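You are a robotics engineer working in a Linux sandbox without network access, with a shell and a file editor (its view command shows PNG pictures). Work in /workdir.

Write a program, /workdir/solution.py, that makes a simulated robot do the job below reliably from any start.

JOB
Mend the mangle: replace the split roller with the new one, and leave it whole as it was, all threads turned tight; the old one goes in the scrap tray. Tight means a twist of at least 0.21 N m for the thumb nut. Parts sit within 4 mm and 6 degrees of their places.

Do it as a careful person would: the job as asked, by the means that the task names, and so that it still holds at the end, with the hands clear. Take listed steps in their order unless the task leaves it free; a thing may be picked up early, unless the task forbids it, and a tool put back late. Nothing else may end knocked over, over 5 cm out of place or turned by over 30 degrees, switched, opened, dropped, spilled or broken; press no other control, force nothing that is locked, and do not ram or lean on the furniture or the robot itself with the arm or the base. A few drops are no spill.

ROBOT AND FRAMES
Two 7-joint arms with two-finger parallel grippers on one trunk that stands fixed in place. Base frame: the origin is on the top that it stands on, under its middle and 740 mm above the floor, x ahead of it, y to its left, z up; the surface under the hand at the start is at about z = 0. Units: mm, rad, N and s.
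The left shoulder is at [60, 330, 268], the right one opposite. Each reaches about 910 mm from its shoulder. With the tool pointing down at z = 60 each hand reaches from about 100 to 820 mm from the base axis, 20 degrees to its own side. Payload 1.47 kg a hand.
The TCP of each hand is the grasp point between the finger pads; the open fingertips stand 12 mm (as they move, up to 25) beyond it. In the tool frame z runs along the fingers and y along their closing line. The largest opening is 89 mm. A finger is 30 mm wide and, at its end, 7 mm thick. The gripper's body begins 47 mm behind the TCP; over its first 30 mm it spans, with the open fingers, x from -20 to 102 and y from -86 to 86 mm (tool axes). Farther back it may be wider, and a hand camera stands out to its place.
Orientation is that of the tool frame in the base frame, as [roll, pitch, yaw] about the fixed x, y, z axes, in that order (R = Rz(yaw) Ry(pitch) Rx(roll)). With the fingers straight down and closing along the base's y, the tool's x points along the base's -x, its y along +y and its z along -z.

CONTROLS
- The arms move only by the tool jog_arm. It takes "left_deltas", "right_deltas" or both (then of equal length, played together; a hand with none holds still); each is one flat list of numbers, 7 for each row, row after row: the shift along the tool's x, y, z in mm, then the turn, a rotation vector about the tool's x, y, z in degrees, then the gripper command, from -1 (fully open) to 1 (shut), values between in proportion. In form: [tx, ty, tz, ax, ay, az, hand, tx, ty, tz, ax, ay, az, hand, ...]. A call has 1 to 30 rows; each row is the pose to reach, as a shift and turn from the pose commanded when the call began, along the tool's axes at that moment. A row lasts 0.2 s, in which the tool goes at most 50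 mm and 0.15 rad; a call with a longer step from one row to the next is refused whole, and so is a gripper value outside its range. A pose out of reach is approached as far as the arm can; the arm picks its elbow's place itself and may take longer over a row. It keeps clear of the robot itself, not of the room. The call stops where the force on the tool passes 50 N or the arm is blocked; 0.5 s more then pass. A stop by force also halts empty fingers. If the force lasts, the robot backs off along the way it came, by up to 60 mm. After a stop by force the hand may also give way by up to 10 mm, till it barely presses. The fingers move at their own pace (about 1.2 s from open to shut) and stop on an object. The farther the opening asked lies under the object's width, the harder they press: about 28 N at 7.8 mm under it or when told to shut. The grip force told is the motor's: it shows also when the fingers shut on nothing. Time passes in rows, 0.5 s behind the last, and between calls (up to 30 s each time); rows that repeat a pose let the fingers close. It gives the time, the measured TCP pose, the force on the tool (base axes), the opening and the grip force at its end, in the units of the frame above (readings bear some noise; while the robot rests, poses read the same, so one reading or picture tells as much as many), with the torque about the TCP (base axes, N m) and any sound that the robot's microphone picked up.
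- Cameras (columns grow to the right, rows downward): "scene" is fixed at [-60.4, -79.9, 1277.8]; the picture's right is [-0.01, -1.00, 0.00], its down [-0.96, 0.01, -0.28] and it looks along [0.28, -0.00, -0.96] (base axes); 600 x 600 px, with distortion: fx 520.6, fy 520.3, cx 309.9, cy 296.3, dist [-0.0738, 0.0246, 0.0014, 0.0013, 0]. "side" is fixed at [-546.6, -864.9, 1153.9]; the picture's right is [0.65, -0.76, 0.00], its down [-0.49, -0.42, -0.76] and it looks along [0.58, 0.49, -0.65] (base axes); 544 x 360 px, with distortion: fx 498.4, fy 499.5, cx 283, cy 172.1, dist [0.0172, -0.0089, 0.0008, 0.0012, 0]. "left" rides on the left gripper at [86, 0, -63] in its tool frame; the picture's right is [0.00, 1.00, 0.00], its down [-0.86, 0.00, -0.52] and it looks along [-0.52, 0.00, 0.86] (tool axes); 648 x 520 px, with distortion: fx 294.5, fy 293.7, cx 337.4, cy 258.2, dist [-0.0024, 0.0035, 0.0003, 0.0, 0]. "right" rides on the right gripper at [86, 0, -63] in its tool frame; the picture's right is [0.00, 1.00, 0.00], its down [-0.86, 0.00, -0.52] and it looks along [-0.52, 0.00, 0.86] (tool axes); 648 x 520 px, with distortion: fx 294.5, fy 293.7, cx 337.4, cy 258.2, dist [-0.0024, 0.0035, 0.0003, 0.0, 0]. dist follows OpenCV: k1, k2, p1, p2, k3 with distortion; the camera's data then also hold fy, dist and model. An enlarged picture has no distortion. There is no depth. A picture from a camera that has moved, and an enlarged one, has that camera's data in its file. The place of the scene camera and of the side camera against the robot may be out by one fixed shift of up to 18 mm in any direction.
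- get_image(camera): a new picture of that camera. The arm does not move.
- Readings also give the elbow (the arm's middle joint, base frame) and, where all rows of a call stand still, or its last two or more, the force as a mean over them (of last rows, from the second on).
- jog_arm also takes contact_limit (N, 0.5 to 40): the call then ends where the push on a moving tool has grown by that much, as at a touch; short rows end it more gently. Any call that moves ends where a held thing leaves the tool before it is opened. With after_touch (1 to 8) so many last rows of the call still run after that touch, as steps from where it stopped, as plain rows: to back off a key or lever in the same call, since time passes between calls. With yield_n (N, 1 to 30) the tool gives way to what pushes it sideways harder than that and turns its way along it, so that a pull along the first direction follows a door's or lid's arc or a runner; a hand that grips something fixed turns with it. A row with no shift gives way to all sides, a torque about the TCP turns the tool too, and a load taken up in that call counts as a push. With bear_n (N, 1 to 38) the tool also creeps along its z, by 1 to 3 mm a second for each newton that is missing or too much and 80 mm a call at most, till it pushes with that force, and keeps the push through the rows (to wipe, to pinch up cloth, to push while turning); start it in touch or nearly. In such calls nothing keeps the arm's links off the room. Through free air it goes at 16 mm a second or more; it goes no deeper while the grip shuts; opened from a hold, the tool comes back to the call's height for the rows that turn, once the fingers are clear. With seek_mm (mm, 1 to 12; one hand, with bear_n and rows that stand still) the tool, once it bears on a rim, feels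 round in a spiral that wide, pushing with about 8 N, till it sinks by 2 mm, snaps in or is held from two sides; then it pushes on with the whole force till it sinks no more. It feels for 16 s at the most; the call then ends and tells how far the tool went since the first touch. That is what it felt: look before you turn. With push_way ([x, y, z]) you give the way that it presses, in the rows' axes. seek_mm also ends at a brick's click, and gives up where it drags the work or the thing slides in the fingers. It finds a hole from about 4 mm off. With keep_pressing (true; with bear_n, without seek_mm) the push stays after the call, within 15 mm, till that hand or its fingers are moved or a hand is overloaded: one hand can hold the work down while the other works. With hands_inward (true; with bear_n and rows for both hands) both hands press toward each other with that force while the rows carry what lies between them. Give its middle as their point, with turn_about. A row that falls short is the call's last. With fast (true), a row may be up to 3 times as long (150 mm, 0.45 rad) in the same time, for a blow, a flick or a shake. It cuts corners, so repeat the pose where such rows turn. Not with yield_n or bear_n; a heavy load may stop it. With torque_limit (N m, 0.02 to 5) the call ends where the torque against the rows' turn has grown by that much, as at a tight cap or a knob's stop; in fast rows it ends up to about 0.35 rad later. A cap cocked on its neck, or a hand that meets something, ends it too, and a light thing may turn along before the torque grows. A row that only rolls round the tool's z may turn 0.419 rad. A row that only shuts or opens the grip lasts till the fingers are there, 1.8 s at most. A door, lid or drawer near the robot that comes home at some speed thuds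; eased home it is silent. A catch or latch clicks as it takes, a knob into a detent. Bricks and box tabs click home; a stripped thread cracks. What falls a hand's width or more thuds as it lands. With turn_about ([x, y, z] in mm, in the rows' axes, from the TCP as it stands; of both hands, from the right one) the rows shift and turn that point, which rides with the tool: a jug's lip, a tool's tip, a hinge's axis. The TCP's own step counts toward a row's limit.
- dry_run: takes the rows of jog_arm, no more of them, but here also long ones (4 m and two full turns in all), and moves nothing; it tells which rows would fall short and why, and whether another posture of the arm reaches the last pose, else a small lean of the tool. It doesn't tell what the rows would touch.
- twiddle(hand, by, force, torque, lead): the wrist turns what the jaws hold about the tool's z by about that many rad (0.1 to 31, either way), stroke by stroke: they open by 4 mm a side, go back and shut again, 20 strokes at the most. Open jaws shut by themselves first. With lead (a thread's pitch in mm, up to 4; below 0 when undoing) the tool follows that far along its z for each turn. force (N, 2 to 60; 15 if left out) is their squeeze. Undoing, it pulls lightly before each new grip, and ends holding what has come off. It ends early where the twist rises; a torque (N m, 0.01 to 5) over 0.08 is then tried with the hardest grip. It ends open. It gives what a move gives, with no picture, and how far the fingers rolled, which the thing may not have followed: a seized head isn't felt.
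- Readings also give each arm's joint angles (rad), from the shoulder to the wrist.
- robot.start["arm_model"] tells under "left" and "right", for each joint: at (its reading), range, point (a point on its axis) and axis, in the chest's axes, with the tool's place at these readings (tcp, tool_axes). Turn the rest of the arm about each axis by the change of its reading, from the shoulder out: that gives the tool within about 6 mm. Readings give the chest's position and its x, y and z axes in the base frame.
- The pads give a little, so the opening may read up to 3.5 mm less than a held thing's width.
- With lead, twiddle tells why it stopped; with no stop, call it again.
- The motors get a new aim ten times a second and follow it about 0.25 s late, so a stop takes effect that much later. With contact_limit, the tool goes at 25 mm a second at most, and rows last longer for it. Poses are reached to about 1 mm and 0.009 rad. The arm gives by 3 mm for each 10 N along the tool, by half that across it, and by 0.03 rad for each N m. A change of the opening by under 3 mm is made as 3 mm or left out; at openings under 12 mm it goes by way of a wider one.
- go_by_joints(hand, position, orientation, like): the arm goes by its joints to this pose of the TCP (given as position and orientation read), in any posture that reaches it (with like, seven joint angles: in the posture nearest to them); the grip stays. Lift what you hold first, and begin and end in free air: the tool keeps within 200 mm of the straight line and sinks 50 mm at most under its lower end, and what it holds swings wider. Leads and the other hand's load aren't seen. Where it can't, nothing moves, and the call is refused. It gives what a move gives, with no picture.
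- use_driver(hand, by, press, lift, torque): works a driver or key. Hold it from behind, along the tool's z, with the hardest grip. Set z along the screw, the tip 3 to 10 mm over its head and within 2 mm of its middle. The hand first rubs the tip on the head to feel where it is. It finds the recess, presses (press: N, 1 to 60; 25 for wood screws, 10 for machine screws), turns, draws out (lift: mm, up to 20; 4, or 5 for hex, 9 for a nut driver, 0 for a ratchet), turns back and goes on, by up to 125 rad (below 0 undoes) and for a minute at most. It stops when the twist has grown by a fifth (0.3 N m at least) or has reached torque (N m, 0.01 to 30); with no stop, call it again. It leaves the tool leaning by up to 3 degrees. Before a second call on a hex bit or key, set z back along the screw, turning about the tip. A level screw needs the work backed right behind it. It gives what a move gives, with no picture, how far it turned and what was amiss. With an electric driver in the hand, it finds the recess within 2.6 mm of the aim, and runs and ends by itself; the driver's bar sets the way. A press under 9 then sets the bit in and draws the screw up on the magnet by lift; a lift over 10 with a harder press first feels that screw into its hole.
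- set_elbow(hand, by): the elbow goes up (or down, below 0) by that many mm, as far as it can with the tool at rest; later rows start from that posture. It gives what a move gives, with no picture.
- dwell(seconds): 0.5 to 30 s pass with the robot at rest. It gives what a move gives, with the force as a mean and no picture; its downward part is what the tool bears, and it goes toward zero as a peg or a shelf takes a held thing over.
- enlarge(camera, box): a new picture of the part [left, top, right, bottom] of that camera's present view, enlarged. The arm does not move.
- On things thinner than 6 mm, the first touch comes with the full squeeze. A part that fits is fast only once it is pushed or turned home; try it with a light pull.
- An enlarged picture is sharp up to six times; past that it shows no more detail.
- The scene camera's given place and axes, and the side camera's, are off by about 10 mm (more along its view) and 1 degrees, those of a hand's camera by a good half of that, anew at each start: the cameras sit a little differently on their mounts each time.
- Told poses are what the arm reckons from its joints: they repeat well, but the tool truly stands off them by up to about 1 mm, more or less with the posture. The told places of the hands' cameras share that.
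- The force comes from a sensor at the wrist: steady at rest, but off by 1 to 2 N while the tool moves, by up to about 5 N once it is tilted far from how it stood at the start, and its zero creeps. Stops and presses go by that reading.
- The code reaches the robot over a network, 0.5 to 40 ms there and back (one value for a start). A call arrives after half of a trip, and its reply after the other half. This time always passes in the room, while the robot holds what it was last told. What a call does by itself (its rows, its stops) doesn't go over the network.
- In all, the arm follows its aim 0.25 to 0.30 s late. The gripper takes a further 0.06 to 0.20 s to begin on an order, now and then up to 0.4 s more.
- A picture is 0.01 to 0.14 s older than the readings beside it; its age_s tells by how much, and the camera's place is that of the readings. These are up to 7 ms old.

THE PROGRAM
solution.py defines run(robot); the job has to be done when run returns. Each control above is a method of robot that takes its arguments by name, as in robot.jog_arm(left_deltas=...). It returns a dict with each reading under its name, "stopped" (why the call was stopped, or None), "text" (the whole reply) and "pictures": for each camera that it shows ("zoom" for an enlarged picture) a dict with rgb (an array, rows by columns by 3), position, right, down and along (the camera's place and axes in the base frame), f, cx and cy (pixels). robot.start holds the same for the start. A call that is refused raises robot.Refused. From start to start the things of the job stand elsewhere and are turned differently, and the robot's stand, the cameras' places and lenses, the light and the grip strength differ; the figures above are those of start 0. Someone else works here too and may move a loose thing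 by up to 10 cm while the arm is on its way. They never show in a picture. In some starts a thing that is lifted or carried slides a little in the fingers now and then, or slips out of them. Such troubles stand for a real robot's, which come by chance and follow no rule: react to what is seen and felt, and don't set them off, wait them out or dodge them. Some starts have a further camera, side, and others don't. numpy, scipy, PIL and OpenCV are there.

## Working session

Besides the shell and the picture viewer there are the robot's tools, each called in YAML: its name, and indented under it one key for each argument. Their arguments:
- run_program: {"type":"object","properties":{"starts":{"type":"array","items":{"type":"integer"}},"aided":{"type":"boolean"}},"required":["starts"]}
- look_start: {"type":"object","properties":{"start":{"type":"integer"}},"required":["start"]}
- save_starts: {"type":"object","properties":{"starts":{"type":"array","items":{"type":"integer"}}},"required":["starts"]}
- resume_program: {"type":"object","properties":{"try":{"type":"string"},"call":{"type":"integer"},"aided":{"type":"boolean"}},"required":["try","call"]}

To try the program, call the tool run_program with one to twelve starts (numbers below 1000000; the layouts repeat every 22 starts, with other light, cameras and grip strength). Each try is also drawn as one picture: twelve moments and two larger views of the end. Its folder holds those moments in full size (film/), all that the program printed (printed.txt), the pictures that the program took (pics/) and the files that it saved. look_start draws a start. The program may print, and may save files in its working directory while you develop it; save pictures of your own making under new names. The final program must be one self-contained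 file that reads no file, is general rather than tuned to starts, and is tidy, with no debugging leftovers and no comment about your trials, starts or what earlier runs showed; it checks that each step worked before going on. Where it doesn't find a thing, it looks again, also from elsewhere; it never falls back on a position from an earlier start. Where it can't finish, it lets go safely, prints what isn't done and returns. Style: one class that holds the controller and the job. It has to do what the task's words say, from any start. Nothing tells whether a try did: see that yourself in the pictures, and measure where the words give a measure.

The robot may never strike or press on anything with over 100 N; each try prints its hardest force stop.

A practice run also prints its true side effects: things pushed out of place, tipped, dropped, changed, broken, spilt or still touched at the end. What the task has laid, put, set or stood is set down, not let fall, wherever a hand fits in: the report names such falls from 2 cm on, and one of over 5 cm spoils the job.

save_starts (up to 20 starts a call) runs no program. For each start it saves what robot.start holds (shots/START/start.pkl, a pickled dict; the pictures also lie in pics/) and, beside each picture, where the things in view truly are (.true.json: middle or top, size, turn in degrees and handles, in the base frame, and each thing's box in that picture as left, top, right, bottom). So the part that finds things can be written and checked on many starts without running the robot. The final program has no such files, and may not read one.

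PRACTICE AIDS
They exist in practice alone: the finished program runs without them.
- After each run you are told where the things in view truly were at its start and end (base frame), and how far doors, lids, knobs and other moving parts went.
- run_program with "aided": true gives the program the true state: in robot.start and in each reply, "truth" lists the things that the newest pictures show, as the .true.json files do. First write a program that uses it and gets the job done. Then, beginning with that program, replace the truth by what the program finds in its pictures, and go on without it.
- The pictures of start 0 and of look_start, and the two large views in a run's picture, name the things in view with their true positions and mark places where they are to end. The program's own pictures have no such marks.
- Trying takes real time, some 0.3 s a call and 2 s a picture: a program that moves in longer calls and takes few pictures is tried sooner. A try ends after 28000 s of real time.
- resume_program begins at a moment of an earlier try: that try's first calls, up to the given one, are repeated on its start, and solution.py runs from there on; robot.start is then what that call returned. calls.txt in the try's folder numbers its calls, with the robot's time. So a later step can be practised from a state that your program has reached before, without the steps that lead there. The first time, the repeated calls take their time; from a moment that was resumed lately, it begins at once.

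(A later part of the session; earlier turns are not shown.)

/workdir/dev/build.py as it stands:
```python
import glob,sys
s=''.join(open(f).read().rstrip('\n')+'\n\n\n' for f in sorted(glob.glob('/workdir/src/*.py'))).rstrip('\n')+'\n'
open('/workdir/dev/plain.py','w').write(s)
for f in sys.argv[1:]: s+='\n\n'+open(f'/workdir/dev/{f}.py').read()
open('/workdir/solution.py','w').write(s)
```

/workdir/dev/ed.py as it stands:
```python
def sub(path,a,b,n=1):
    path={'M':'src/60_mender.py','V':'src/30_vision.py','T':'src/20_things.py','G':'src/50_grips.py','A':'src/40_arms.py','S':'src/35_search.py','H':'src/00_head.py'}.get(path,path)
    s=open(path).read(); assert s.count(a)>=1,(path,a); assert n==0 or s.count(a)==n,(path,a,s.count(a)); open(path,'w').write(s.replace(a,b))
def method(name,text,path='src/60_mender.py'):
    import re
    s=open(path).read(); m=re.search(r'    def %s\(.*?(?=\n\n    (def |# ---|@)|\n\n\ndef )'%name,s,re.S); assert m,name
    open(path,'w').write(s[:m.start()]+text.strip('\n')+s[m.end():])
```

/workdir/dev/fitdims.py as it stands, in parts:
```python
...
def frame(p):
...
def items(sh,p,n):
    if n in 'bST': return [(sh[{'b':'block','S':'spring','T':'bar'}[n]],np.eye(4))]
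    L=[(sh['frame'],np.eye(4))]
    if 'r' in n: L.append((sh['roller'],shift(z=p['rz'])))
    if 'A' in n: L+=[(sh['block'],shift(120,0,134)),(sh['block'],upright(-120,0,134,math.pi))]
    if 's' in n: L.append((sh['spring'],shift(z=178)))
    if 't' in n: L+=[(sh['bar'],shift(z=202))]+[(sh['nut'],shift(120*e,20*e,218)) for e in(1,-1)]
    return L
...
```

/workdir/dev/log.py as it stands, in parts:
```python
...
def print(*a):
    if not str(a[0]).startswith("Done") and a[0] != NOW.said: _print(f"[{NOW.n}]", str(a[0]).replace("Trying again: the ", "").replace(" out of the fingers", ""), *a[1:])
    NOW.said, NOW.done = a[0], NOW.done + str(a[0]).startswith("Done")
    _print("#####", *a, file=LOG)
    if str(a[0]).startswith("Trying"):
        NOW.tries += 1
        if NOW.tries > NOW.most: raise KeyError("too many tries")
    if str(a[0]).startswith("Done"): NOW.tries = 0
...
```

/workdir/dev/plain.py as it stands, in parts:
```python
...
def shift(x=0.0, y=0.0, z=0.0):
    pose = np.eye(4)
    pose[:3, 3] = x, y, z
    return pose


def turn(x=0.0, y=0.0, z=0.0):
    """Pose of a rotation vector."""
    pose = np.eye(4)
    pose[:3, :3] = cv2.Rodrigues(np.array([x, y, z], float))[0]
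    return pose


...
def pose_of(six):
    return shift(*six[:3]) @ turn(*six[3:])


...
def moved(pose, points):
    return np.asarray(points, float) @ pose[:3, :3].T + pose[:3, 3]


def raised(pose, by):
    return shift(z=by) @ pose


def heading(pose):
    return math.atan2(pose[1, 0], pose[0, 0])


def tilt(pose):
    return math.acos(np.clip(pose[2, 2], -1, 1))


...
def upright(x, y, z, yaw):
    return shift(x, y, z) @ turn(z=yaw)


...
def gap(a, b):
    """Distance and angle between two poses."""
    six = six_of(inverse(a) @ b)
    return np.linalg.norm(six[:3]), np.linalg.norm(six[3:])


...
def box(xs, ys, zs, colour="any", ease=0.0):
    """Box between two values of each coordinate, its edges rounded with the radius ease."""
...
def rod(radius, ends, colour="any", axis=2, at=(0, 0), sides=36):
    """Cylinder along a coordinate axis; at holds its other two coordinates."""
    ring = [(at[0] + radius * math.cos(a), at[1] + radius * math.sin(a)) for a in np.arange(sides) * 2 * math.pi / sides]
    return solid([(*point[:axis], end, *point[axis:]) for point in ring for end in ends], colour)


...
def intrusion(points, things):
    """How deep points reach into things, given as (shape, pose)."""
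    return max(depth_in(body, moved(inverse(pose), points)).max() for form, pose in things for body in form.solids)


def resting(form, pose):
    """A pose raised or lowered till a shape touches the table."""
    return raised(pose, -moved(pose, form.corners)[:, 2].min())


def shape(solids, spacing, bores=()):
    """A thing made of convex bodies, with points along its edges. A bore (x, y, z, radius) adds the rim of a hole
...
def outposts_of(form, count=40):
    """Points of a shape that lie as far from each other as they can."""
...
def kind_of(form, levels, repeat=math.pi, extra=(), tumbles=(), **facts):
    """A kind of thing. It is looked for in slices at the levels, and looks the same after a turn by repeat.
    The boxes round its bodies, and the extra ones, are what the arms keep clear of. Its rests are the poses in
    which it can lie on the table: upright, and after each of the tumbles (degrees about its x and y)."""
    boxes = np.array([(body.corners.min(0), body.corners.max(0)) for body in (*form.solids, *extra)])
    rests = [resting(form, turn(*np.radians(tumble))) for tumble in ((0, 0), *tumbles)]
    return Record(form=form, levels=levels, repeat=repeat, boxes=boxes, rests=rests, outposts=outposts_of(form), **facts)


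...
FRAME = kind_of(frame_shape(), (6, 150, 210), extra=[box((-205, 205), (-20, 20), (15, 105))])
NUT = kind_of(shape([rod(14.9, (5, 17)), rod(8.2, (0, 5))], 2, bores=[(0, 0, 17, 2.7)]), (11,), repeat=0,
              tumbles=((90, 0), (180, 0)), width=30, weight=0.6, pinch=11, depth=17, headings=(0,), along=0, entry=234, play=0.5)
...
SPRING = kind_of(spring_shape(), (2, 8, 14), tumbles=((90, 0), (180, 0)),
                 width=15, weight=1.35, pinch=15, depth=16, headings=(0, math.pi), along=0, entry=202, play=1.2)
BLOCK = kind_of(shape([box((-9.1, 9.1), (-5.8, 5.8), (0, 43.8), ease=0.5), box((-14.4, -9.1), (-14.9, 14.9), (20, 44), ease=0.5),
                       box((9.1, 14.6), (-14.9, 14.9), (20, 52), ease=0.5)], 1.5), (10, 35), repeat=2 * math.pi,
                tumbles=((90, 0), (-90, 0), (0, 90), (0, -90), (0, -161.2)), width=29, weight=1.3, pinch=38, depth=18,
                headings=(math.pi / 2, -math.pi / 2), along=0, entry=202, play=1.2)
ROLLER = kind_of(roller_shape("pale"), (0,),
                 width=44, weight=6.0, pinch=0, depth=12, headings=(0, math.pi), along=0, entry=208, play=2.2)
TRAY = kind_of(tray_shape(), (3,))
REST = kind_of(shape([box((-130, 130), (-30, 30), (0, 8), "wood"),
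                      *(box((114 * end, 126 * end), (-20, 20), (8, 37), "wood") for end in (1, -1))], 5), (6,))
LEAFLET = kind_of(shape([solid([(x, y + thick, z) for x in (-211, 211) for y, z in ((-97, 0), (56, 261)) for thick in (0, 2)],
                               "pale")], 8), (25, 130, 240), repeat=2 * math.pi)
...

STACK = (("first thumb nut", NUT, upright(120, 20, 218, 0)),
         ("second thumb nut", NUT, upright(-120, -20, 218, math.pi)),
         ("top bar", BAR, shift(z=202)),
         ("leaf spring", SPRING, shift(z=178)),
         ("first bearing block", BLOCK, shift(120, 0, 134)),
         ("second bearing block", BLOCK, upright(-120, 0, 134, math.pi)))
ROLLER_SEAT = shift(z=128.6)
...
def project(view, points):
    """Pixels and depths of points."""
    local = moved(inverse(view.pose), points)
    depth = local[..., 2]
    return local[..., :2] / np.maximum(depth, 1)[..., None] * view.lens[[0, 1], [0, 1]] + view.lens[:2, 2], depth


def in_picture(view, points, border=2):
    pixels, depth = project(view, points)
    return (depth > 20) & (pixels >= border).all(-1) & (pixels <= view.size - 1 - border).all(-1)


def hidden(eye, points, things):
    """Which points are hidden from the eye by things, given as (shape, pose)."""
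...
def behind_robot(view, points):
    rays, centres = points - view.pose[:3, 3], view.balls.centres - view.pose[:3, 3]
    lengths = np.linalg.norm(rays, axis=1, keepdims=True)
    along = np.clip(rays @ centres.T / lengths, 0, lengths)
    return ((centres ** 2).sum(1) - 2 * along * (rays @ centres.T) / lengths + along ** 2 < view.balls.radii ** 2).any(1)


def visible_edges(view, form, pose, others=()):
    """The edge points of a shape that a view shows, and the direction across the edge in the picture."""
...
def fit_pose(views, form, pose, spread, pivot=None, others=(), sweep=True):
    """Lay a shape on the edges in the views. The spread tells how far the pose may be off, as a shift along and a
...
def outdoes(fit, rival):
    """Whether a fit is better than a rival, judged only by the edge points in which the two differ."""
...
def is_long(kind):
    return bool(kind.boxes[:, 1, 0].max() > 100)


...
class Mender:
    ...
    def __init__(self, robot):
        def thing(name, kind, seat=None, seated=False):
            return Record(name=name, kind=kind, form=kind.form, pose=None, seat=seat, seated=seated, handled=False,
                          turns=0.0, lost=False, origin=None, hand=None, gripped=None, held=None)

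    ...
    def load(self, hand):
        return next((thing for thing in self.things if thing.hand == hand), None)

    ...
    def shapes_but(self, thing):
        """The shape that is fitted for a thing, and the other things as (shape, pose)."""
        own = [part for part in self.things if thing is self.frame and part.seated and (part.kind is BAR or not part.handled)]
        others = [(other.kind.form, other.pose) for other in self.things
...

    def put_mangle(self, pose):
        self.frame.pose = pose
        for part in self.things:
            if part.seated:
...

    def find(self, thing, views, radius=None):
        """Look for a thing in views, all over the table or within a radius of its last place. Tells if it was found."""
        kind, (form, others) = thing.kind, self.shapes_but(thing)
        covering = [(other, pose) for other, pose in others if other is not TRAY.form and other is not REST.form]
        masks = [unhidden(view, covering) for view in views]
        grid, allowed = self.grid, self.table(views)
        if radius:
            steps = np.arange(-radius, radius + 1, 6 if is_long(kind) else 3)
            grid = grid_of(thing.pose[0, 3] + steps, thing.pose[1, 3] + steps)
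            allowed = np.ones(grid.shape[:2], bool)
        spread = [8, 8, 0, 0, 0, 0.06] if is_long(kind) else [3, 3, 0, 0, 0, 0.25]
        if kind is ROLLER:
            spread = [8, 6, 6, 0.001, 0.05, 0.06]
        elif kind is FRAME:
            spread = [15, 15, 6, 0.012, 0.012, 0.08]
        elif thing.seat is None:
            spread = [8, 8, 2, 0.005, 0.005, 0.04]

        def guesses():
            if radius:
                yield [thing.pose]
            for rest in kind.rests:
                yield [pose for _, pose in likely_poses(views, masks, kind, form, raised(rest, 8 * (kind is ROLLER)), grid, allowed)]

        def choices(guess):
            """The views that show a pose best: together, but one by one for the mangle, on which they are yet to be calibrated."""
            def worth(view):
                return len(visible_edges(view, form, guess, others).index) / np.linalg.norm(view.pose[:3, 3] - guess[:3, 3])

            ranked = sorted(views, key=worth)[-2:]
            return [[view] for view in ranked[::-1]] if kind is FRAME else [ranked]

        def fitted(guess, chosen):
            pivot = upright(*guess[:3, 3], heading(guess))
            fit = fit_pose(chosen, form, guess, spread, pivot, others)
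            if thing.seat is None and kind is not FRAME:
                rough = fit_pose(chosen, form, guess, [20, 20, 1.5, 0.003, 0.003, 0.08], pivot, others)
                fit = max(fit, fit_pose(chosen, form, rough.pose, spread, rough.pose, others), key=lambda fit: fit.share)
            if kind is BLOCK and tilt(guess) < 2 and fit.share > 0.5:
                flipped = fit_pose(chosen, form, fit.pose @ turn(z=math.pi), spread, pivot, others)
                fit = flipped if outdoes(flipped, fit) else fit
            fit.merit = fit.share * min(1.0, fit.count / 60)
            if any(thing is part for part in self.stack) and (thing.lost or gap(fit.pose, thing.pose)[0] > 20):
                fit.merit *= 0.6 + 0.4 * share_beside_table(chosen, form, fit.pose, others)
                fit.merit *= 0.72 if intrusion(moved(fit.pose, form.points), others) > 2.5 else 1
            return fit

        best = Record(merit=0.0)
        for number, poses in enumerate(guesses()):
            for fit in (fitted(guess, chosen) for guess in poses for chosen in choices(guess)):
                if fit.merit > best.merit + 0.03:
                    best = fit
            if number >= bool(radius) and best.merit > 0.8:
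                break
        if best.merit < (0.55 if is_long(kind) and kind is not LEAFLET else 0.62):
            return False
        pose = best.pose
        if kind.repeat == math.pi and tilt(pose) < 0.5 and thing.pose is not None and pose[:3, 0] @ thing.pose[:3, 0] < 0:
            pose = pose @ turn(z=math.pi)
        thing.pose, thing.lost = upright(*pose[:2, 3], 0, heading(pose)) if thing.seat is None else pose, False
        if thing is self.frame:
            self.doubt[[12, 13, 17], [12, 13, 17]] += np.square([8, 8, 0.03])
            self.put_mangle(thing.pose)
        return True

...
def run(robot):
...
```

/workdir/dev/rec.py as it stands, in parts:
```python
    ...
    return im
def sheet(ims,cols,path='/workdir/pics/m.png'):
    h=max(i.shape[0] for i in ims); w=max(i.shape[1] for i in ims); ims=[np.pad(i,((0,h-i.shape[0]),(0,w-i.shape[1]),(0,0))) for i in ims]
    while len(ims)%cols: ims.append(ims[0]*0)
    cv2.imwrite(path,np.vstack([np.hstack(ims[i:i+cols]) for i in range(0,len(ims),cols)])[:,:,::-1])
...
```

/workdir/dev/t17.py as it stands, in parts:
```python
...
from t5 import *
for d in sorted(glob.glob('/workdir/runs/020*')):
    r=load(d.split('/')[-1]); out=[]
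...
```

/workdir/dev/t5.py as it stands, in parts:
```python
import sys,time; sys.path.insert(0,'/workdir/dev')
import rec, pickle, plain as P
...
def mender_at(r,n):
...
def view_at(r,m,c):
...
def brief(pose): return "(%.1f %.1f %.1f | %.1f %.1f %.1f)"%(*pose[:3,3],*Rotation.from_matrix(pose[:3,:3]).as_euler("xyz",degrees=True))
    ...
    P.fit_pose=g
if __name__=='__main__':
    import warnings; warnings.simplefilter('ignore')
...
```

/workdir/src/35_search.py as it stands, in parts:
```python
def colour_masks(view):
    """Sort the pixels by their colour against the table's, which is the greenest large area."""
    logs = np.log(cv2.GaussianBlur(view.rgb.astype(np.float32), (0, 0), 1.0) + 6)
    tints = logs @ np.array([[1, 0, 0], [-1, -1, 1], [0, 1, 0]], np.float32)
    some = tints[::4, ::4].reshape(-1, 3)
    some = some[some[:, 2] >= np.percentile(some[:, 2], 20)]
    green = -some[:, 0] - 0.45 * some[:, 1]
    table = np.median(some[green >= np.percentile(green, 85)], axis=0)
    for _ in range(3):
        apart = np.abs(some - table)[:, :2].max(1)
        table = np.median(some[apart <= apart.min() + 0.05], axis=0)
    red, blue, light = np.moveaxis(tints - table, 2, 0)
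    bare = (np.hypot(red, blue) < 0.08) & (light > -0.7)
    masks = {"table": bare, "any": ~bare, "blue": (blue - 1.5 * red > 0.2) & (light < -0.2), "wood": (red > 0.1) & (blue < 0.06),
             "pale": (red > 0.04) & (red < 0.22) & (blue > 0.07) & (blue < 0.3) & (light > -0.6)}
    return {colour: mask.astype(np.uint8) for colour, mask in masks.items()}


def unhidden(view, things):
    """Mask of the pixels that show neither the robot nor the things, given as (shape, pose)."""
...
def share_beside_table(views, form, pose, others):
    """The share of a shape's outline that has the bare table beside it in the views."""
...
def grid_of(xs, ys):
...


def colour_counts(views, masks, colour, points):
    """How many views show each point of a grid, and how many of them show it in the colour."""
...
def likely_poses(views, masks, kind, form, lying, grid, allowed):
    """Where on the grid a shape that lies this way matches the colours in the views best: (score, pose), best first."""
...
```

```bash
cd /workdir; cat > dev/t18.py <<'EOF'
import sys,warnings,glob; warnings.simplefilter('ignore'); sys.path.insert(0,'/workdir/dev')
from t5 import *
def tints(rgb):
    logs = np.log(cv2.GaussianBlur(rgb.astype(np.float32), (0, 0), 1.0) + 6)
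    tints = logs @ np.array([[1, 0, 0], [-1, -1, 1], [0, 1, 0]], np.float32)
    some = tints[::4, ::4].reshape(-1, 3)
    some = some[some[:, 2] >= np.percentile(some[:, 2], 20)]
    green = -some[:, 0] - 0.45 * some[:, 1]
    table = np.median(some[green >= np.percentile(green, 85)], axis=0)
    for _ in range(3):
        apart = np.abs(some - table)[:, :2].max(1)
        table = np.median(some[apart <= apart.min() + 0.05], axis=0)
    return tints-table
data={}
for d in sorted(glob.glob('runs/020*')+glob.glob('runs/018*')):
    r=load(d.split('/')[-1])
    for c in sorted({k[0] for k in r.files})[10::4]:
        if c not in r.states: continue
        m=mender_at(r,c); v=view_at(r,m,c); T=tints(v.rgb)
        for t in m.things[4:]:
            if t.lost or t.hand: continue
            rng=np.random.default_rng(0); b=t.form.solids[0]; w=rng.dirichlet(np.ones(len(b.corners))*0.05,60); p=moved(t.pose,(w@b.corners-b.middle)*0.6+b.middle)
            others=m.shapes_but(t)[1]; ok=in_picture(v,p,4); p=p[ok]
            if not len(p): continue
            p=p[~hidden(v.pose[:3,3],p,[*others,*v.covers])&~behind_robot(v,p)]
            px=np.rint(project(v,p)[0]).astype(int); data.setdefault(t.name.split()[-1] if 'roller' not in t.name else t.name,[]).append(T[px[:,1],px[:,0]])
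import pickle; data={k:np.concatenate(v) for k,v in data.items()}; pickle.dump(data,open('/tmp/tints.pkl','wb'))
im=np.full((500,600,3),255,np.uint8)
for (k,v),col in zip(data.items(),((255,0,0),(0,160,0),(0,0,0),(255,0,255),(0,0,255),(0,200,200))):
    print(k,len(v),col,np.percentile(v,(3,25,50,75,97),axis=0).T.round(2).tolist())
    for x in v[np.random.permutation(len(v))[:2500]]: cv2.circle(im,(int(100+x[0]*600),int(100-x[1]*300)),1,col,-1)
for a in np.arange(-0.1,0.8,0.1): cv2.putText(im,'%.1f'%a,(int(90+a*600),495),0,0.4,(0,0,0))
for a in np.arange(-1.2,0.3,0.2): cv2.putText(im,'%.1f'%a,(0,int(104-a*300)),0,0.4,(0,0,0))
cv2.imwrite('pics/m.png',im[:,:,::-1])
EOF
time python3 dev/t18.py
```

```text
Traceback (most recent call last):
  File "/workdir/dev/t18.py", line 22, in <module>
    rng=np.random.default_rng(0); b=t.form.solids[0]; w=rng.dirichlet(np.ones(len(b.corners))*0.05,60); p=moved(t.pose,(w@b.corners-b.middle)*0.6+b.middle)
                                                                                                          ~~~~~^^^^^^^^^^^^^^^^^^^^^^^^^^^^^^^^^^^^^^^^^^^^
  File "/workdir/dev/plain.py", line 53, in moved
    return np.asarray(points, float) @ pose[:3, :3].T + pose[:3, 3]
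                                       ~~~~^^^^^^^^
TypeError: 'NoneType' object is not subscriptable

real	0m3.049s
user	0m2.983s
sys	0m0.186s
```

View /workdir/pics/m.png

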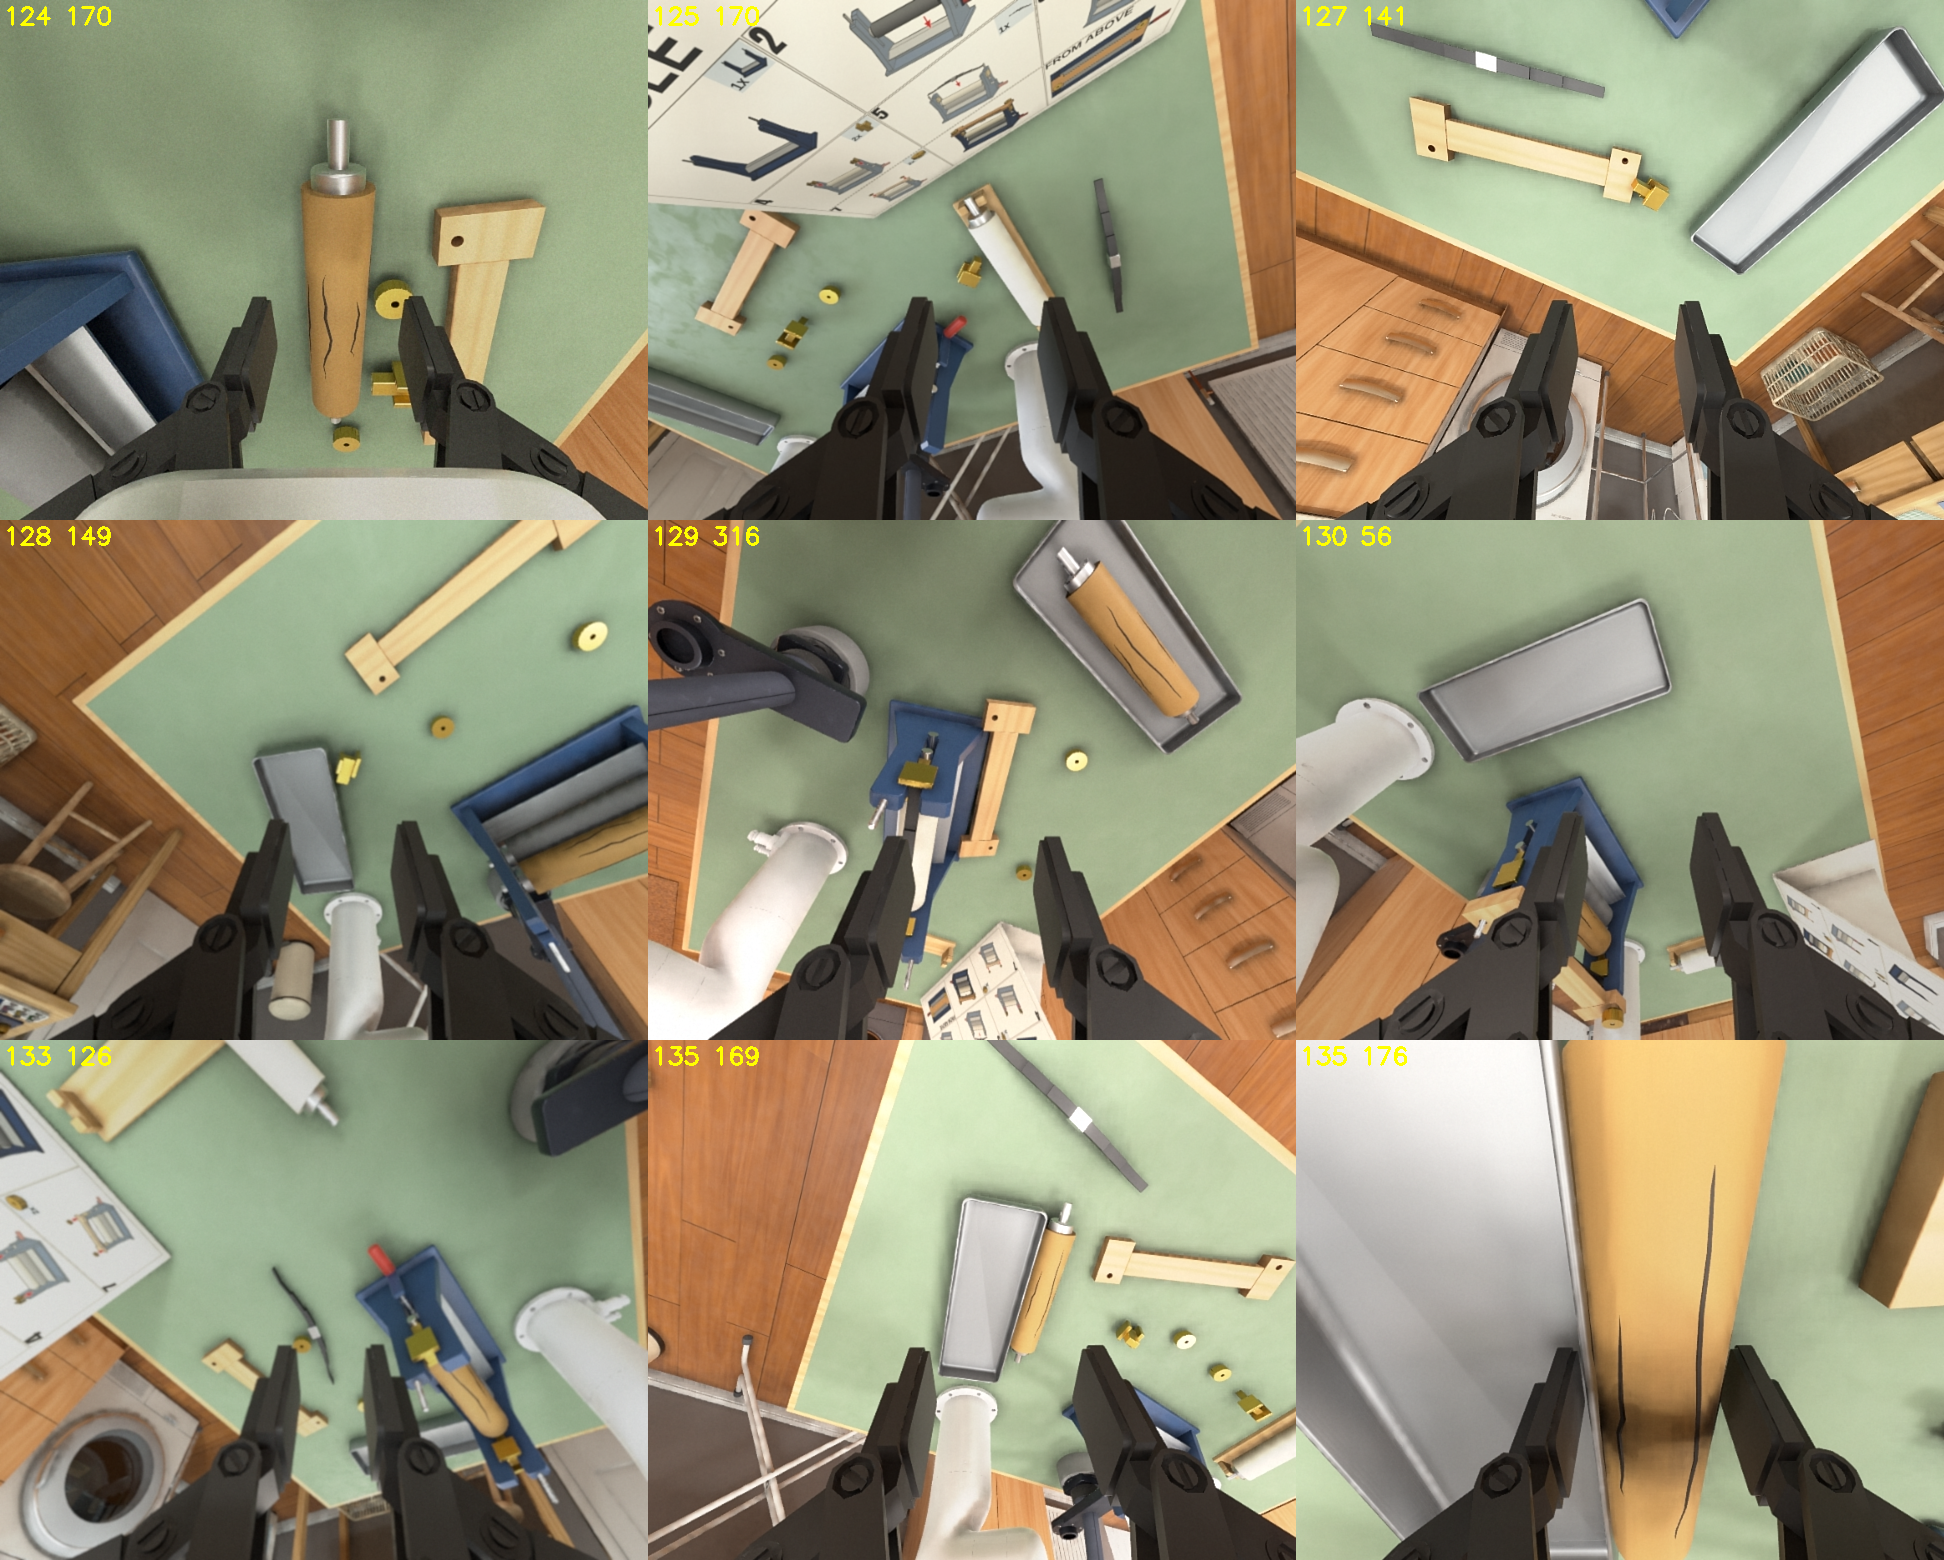

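```bash
cd /workdir; sed -i 's/if t.lost or t.hand: continue/if t.lost or t.hand or t.pose is None: continue/' dev/t18.py; rm pics/m.png; time python3 dev/t18.py
```

```text
spring 2376 (255, 0, 0) [[-0.02, 0.08, 0.11, 0.13, 0.21], [-0.02, 0.07, 0.15, 0.18, 0.22], [-0.72, -0.22, -0.03, 0.27, 0.45]]
nut 12867 (0, 160, 0) [[0.1, 0.21, 0.3, 0.33, 0.47], [-0.91, -0.59, -0.52, -0.39, 0.11], [-1.26, -0.35, -0.13, 0.13, 0.39]]
bar 5656 (0, 0, 0) [[0.16, 0.2, 0.25, 0.3, 0.35], [-0.19, -0.14, -0.13, -0.1, -0.04], [-0.2, 0.09, 0.16, 0.22, 0.31]]
block 5024 (255, 0, 255) [[0.15, 0.16, 0.21, 0.31, 0.47], [-0.92, -0.79, -0.7, -0.57, -0.3], [-0.94, -0.49, -0.4, -0.23, 0.19]]
split roller 3932 (0, 0, 255) [[0.29, 0.35, 0.36, 0.36, 0.38], [-0.32, -0.29, -0.27, -0.25, -0.19], [-0.68, -0.37, -0.24, -0.09, 0.05]]
new roller 5949 (0, 200, 200) [[0.09, 0.11, 0.12, 0.14, 0.18], [0.07, 0.1, 0.13, 0.16, 0.18], [-0.04, 0.2, 0.26, 0.32, 0.43]]
real	0m32.169s
user	0m31.086s
sys	0m0.997s
```

View /workdir/pics/m.png

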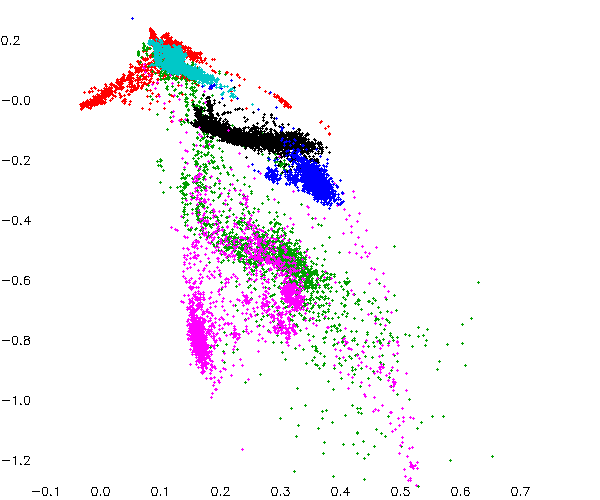

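```bash
cd /workdir; cat > /tmp/e5.py <<'EOF'
import sys; sys.path.insert(0,'dev')
from ed import *
sub('T','rod(14.9, (5, 17)), rod(8.2, (0, 5))','rod(14.9, (5, 17), "brass"), rod(8.2, (0, 5), "brass")')
sub('T','''shape([box((-9.1, 9.1), (-5.8, 5.8), (0, 43.8), ease=0.5), box((-14.4, -9.1), (-14.9, 14.9), (20, 44), ease=0.5),
                       box((9.1, 14.6), (-14.9, 14.9), (20, 52), ease=0.5)], 1.5)''','''shape([box((-9.1, 9.1), (-5.8, 5.8), (0, 43.8), "brass", ease=0.5),
                       box((-14.4, -9.1), (-14.9, 14.9), (20, 44), "brass", ease=0.5),
                       box((9.1, 14.6), (-14.9, 14.9), (20, 52), "brass", ease=0.5)], 1.5)''')
sub('S','''(light > -0.6)}
''','''(light > -0.6),
             "brass": (red > 0.08) & (blue < -0.1 - 0.8 * red) & (light > -1.5)}
''')
open('src/35_search.py','a').write('''

def brass_share(views, masks, points, others):
    """For each view, the share of brass among the points that it shows; nan where it shows few."""
    shares = []
    for view, mask in zip(views, masks):
        seen, hits = colour_counts([view], [mask], "brass", points[None])
        seen = (seen[0] > 0) & ~hidden(view.pose[:3, 3], points, others)
        shares.append(hits[0, seen].mean() if seen.mean() > 0.4 else np.nan)
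    return np.array(shares)


def brass_spots(views, masks, others):
    """Points at any height at which several views show brass, best first."""
    points = [np.zeros((1, 3))]
    for view, mask in zip(views, masks):
        _, _, stats, centres = cv2.connectedComponentsWithStats(mask * view.colours["brass"])
        for centre in centres[1:][stats[1:, cv2.CC_STAT_AREA] > 30]:
            eye, ray = view.pose[:3, 3], view.pose[:3, :3] @ np.linalg.solve(view.lens, (*centre, 1))
            if ray[2] < -0.2:
                points.append(eye + np.outer((np.arange(8, 260, 3) - eye[2]) / ray[2], ray))
    points = np.concatenate(points)
    clouds = points[:, None] + 7 * np.r_[np.eye(3), -np.eye(3), np.zeros((1, 3))]
    score, found = np.zeros(len(points)), []
    for view, mask in zip(views, masks):
        seen, hits = colour_counts([view], [mask], "brass", clouds)
        score += hits.mean(1) - 0.5 * (seen - hits).mean(1) * ~hidden(view.pose[:3, 3], points, others)
    while len(found) < 2 and score.max() > 1.3:
        found.append(points[score.argmax()])
        score[np.linalg.norm(points - found[-1], axis=1) < 40] = 0
    return found


def brass_poses(views, masks, kind, spot):
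    """Poses near a spot in which a small part, turned any way, lies best within the brass of the views."""
    random, points = np.random.default_rng(0), 0.9 * (kind.outposts - kind.middle)
    places, turns = np.tile(spot, (12, 1)), Rotation.random(12, random)
    for width, angle in ((3, 2.0), (3, 2.0), (2.5, 0.3), (1.5, 0.15), (0.8, 0.08)):
        tried_places = places.repeat(400, axis=0) + width * random.normal(size=(4800, 3))
        tried_turns = Rotation.from_rotvec(angle * random.normal(size=(4800, 3))) * turns[np.arange(12).repeat(400)]
        clouds = tried_places[:, None] + points @ np.swapaxes(tried_turns.as_matrix(), 1, 2)
        score = colour_counts(views, masks, "brass", clouds)[1].mean(1) - 0.1 * np.maximum(-clouds[..., 2].min(1), 0)
        best = score.reshape(12, 400).argmax(1) + 400 * np.arange(12)
        places, turns = tried_places[best], tried_turns[best]
    return [pose_of(np.r_[places[index], turns[index].as_rotvec()]) @ shift(*-kind.middle) for index in np.argsort(-score[best])]


def dropped(kind, pose, things):
    """A pose lowered from high over the table till a part meets one of the things or the table."""
    pose = raised(resting(kind.form, pose), 240)
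    for _ in range(60):
        if intrusion(moved(pose, kind.form.points), things) > 1:
            break
        pose = raised(pose, -4)
    return pose


def is_at_rest(kind, pose):
    return any(np.allclose(pose[2], rest[2], atol=0.01) for rest in kind.rests)


def spreads_of(kind, guess):
    """How far a guessed pose may be off in a rough fit, or None if it needs none, and in the fine one."""
    if kind is FRAME:
        return None, [15, 15, 6, 0.012, 0.012, 0.08]
    if kind is ROLLER:
        return None, [8, 6, 6, 0.001, 0.05, 0.06]
    if kind in (TRAY, REST, LEAFLET):
        return [20, 20, 1.5, 0.003, 0.003, 0.08], [8, 8, 2, 0.005, 0.005, 0.04]
    if is_at_rest(kind, guess):
        return None, [8, 8, 0, 0, 0, 0.06] if is_long(kind) else [3, 3, 0, 0, 0, 0.25]
    if is_long(kind):
        return [10, 10, 8, 0.25, 0.06, 0.06], [4, 3, 3, 0.1, 0.02, 0.02]
    return None, [2.5, 2.5, 2.5, 0.15, 0.15, 0.15]
''')
sub('S','if kind in (TRAY, REST, LEAFLET):','if kind is TRAY or kind is REST or kind is LEAFLET:')
sub('T','''    return Record(form=form, levels=levels, repeat=repeat, boxes=boxes, rests=rests, outposts=outposts_of(form), **facts)''',
'''    return Record(form=form, levels=levels, repeat=repeat, boxes=boxes, rests=rests, outposts=outposts_of(form),
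                  middle=(form.corners.min(0) + form.corners.max(0)) / 2, brass=form.solids[0].colour == "brass", **facts)''')
sub('M','turns=0.0, lost=False,','turns=0.0, lost=False, glimpses=[], width=None,')
method('find','''
    def find(self, thing, views, radius=None):
        """Look for a thing in views, all over the table or within a radius of its last place. Tells if it was found.
        A brass part that is made out only by its colour keeps the views of that as its glimpses."""
        kind, others = thing.kind, self.shapes_but(thing)[1]
        views, thing.glimpses = [*thing.glimpses, *views], []
        covering = [other for other in self.things if other.pose is not None and other is not thing]
        if kind.brass:
            covering = [other for other in covering if other.kind.brass or other is self.leaflet]
        masks = [unhidden(view, [(other.form, other.pose) for other in covering if not (other is self.tray or other is self.rest
                                 or other.seated and thing is self.frame)]) for view in views]
        best, vague = Record(merit=0.0), Record(merit=0.0)
        for number, poses in enumerate(self.guesses(thing, views, masks, radius)):
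            for fit in (fit for guess in poses for fit in self.fits(thing, guess, views)):
                if kind.brass:
                    shares = brass_share(views, masks, moved(fit.pose, 0.85 * kind.outposts + 0.15 * kind.middle), others)
                    shares = shares[~np.isnan(shares)]
                    brass = shares.sum() / max(1, len(shares))
                    if len(shares) > 1 and brass > 0.8 and brass + fit.merit > vague.merit:
                        vague = Record(merit=brass + fit.merit, pose=fit.pose)
                    fit.merit *= min(1.0, 0.3 + brass)
                if fit.merit > best.merit + 0.03:
                    best = fit
            if number >= bool(radius) and best.merit > 0.8:
                break
        if best.merit < (0.55 if is_long(kind) and kind is not LEAFLET else 0.62):
            if not vague.merit:
                return False
            best, thing.glimpses = vague, views[-4:]
        pose = best.pose
        if kind is ROLLER:
            pose = pose @ turn(x=-math.atan2(pose[2, 1], pose[2, 2]))
        if kind.repeat == math.pi and tilt(pose) < 0.5 and thing.pose is not None and pose[:3, 0] @ thing.pose[:3, 0] < 0:
            pose = pose @ turn(z=math.pi)
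        thing.pose, thing.lost = upright(*pose[:2, 3], 0, heading(pose)) if thing.seat is None else pose, False
        if thing is self.frame:
            self.doubt[[12, 13, 17], [12, 13, 17]] += np.square([8, 8, 0.03])
            self.put_mangle(thing.pose)
        return True

    def guesses(self, thing, views, masks, radius):
        """Lists of poses that a thing may have, the likelier ones first: where it was, lying on the table, and for
        a part also leaning on something or lying on top of it."""
        kind, (form, others) = thing.kind, self.shapes_but(thing)
        if radius:
            yield [thing.pose]
            steps = np.arange(-radius, radius + 1, 6 if is_long(kind) else 3)
            grid = grid_of(thing.pose[0, 3] + steps, thing.pose[1, 3] + steps)
            allowed = np.ones(grid.shape[:2], bool)
        else:
            grid, allowed = self.grid, self.table(views)
        lying = []
        for rest in kind.rests:
            lying.append([pose for _, pose in likely_poses(views, masks, kind, form, raised(rest, 8 * (kind is ROLLER)), grid, allowed)])
            yield lying[-1]
        if kind.brass:
            for spot in brass_spots(views, masks, others):
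                chosen = [index for index, view in enumerate(views) if not hidden(view.pose[:3, 3], spot[None], others)[0]]
                yield brass_poses([views[index] for index in chosen], [masks[index] for index in chosen], kind, spot)
        elif thing.seat is not None and thing.handled:
            yield [raised(pose, 10) for poses in lying for pose in poses]
            over = [upright(*pose[:2, 3], 0, heading(pose)) for pose in (thing.pose, self.frame.pose)]
            yield [dropped(kind, pose @ rest, others) for pose in over for rest in kind.rests]

    def fits(self, thing, guess, views):
        """Fit a thing to the two views that show a guessed pose best: to both at once, but to one after the other for
        the mangle, on which the cameras are yet to be calibrated."""
        kind, (form, others) = thing.kind, self.shapes_but(thing)
        rough, fine = spreads_of(kind, guess)

        def worth(view):
            return len(visible_edges(view, form, guess, others).index) / np.linalg.norm(view.pose[:3, 3] - guess[:3, 3])

        def fitted(chosen, pose, spread):
            pivot = upright(*moved(pose, kind.middle * (thing.seat is not None)), heading(pose))
            return fit_pose(chosen, form, pose, spread, pivot, others)

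        ranked = sorted(views, key=worth)[-2:]
        for chosen in [[view] for view in ranked[::-1]] if kind is FRAME else [ranked]:
            fit = fitted(chosen, guess, fine)
            if rough:
                fit = max(fit, fitted(chosen, fitted(chosen, guess, rough).pose, fine), key=lambda fit: fit.share)
            if kind is BLOCK and tilt(guess) < 2 and fit.share > 0.5 and is_at_rest(kind, guess) and abs(guess[2, 0]) < 0.1:
                flipped = fitted(chosen, fit.pose @ turn(z=math.pi), fine)
                fit = flipped if outdoes(flipped, fit) else fit
            fit.merit = fit.share * min(1.0, fit.count / 60)
            if thing.handled and (thing.lost or gap(fit.pose, thing.pose)[0] > 20):
                points = moved(fit.pose, form.points)
                if max(intrusion(points, others), -points[:, 2].min()) > 4:
                    fit.merit *= 0.72
                if kind is SPRING and points[:, 2].max() < 60:
                    fit.merit *= 0.6 + 0.4 * share_beside_table(chosen, form, fit.pose, others)
            if thing.seat is not None and kind is not ROLLER and not is_at_rest(kind, guess):
                fit.merit *= 0.9
            yield fit
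''')
EOF
python3 /tmp/e5.py; python3 dev/build.py; cat > dev/t19.py <<'EOF'
import sys,warnings,glob,time; warnings.simplefilter('ignore'); sys.path.insert(0,'/workdir/dev')
from t5 import *
def case(run,c0,name,most=4,v=False,show=None):
    r=load(run); keys=[k[0] for k in sorted(r.files) if k[0]>c0][:most]; m=mender_at(r,keys[0]-1); part=next(t for t in m.things if t.name.startswith(name)); views=[]
    for c in keys:
        views.append(view_at(r,m,c)); t=time.time(); ok=m.find(part,views,260 if len(views)<4 else None)
        if ok or c==keys[-1]:
            tr=[(x.get('centre'),x.get('yaw')) for cc in keys for x in r.replies[cc-r.first].get('truth',[]) if x['name']==part.name.replace('first ','').replace('second ','')]
            mid=moved(part.pose,part.kind.middle); tr=min(tr,key=lambda x:np.linalg.norm(x[0]-mid)) if tr else None
            print(run[-3:],c0,name,len(views),'views',ok,brief(part.pose),'mid',mid.round(),'rest',is_at_rest(part.kind,part.pose),'vague',bool(part.glimpses),'truth',tr,'%.1fs'%(time.time()-t)); break
    return m,part,views
CASES=[('022_start124',161,'split'),('022_start125',164,'second bear'),('022_start127',135,'first bear'),('022_start128',140,'first bear'),('022_start129',310,'top bar'),
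       ('022_start130',50,'first thumb'),('022_start133',120,'leaf'),('022_start135',163,'split'),('022_start126',117,'leaf'),('022_start126',51,'first thumb'),('022_start127',51,'first thumb'),
       ('020_start123',50,'first thumb'),('020_start121',169,'second bear'),('020_start121',200,'second bear'),('020_start121',274,'second bear'),('020_start116',307,'top bar'),('020_start113',108,'leaf'),('020_start121',74,'second thumb')]
if __name__=='__main__':
    for c in CASES: case(*c,most=10)
EOF
python3 dev/t19.py
```

```text
124 161 split 1 views True (376.5 87.3 22.5 | 0.0 -0.7 93.8) mid [376.  87.  23.] rest False vague False truth ([376.0, 85.0, 22.0], -87.0) 1.3s
125 164 second bear 1 views True (336.7 -357.9 14.6 | -123.7 90.0 0.0) mid [ 322. -336.   14.] rest True vague False truth ([322.0, -337.0, 15.0], 135.0) 1.7s
127 135 first bear 2 views True (433.6 264.5 26.6 | 174.2 75.4 -99.9) mid [435. 290.  20.] rest False vague False truth ([435.0, 290.0, 20.0], -92.0) 2.9s
128 140 first bear 1 views True (371.3 178.1 14.9 | -90.0 -0.0 -134.9) mid [390. 160.  15.] rest True vague False truth ([390.0, 160.0, 15.0], -135.0) 1.7s
129 310 top bar 1 views True (268.2 -47.2 7.5 | 13.6 -0.3 110.2) mid [270. -47.  15.] rest False vague False truth ([270.0, -46.0, 17.0], -70.0) 0.8s
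130 50 first thumb 5 views True (225.2 116.3 217.2 | 0.6 -0.6 -51.0) mid [225. 116. 226.] rest False vague False truth ([224.0, 116.0, 227.0], -28.0) 1.5s
133 120 leaf 1 views True (620.6 -285.1 0.0 | 0.0 0.0 -90.7) mid [ 601. -285.  130.] rest True vague False truth None 0.6s
135 163 split 1 views True (362.9 361.9 25.8 | 0.0 1.1 -161.5) mid [363. 362.  26.] rest False vague False truth ([361.0, 360.0, 22.0], 18.0) 0.2s
126 117 leaf 1 views True (900.0 316.7 0.0 | 0.0 0.0 0.2) mid [900. 297. 130.] rest True vague False truth None 0.3s
126 51 first thumb 1 views True (466.4 54.0 0.0 | 0.0 -0.0 1.0) mid [466.  54.   9.] rest True vague False truth ([468.0, 52.0, 9.0], 87.0) 0.1s
127 51 first thumb 1 views True (97.5 241.1 -0.0 | -0.0 0.0 0.5) mid [ 97. 241.   8.] rest True vague False truth ([97.0, 241.0, 9.0], 123.0) 0.3s
123 50 first thumb 4 views True (674.3 -170.6 15.2 | -90.0 -69.3 -29.9) mid [ 679. -163.   15.] rest False vague False truth ([678.0, -161.0, 18.0], 151.0) 1.1s
121 169 second bear 2 views True (334.0 -139.6 14.4 | -116.5 -90.0 0.0) mid [ 346. -116.   14.] rest True vague False truth ([346.0, -116.0, 15.0], -116.0) 3.1s
121 200 second bear 1 views True (363.4 -545.3 14.4 | -83.5 -90.0 0.0) mid [ 360. -520.   14.] rest True vague False truth ([360.0, -520.0, 15.0], -83.0) 1.4s
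121 274 second bear 1 views True (315.2 -126.6 14.6 | -98.0 90.0 0.0) mid [ 312. -101.   14.] rest True vague False truth ([311.0, -100.0, 15.0], 98.0) 1.3s
116 307 top bar 1 views True (419.8 188.3 -0.0 | 0.0 -0.0 -10.1) mid [420. 188.   8.] rest True vague False truth ([419.0, 188.0, 8.0], -10.0) 0.1s
113 108 leaf 1 views True (566.6 -355.6 0.0 | 0.0 0.0 -90.2) mid [ 547. -356.  130.] rest True vague False truth None 0.5s
121 74 second thumb 10 views False (198.1 -27.5 0.0 | 0.0 0.0 118.5) mid [198. -27.   8.] rest True vague False truth ([376.0, -85.0, 9.0], -65.0) 1.5s
```

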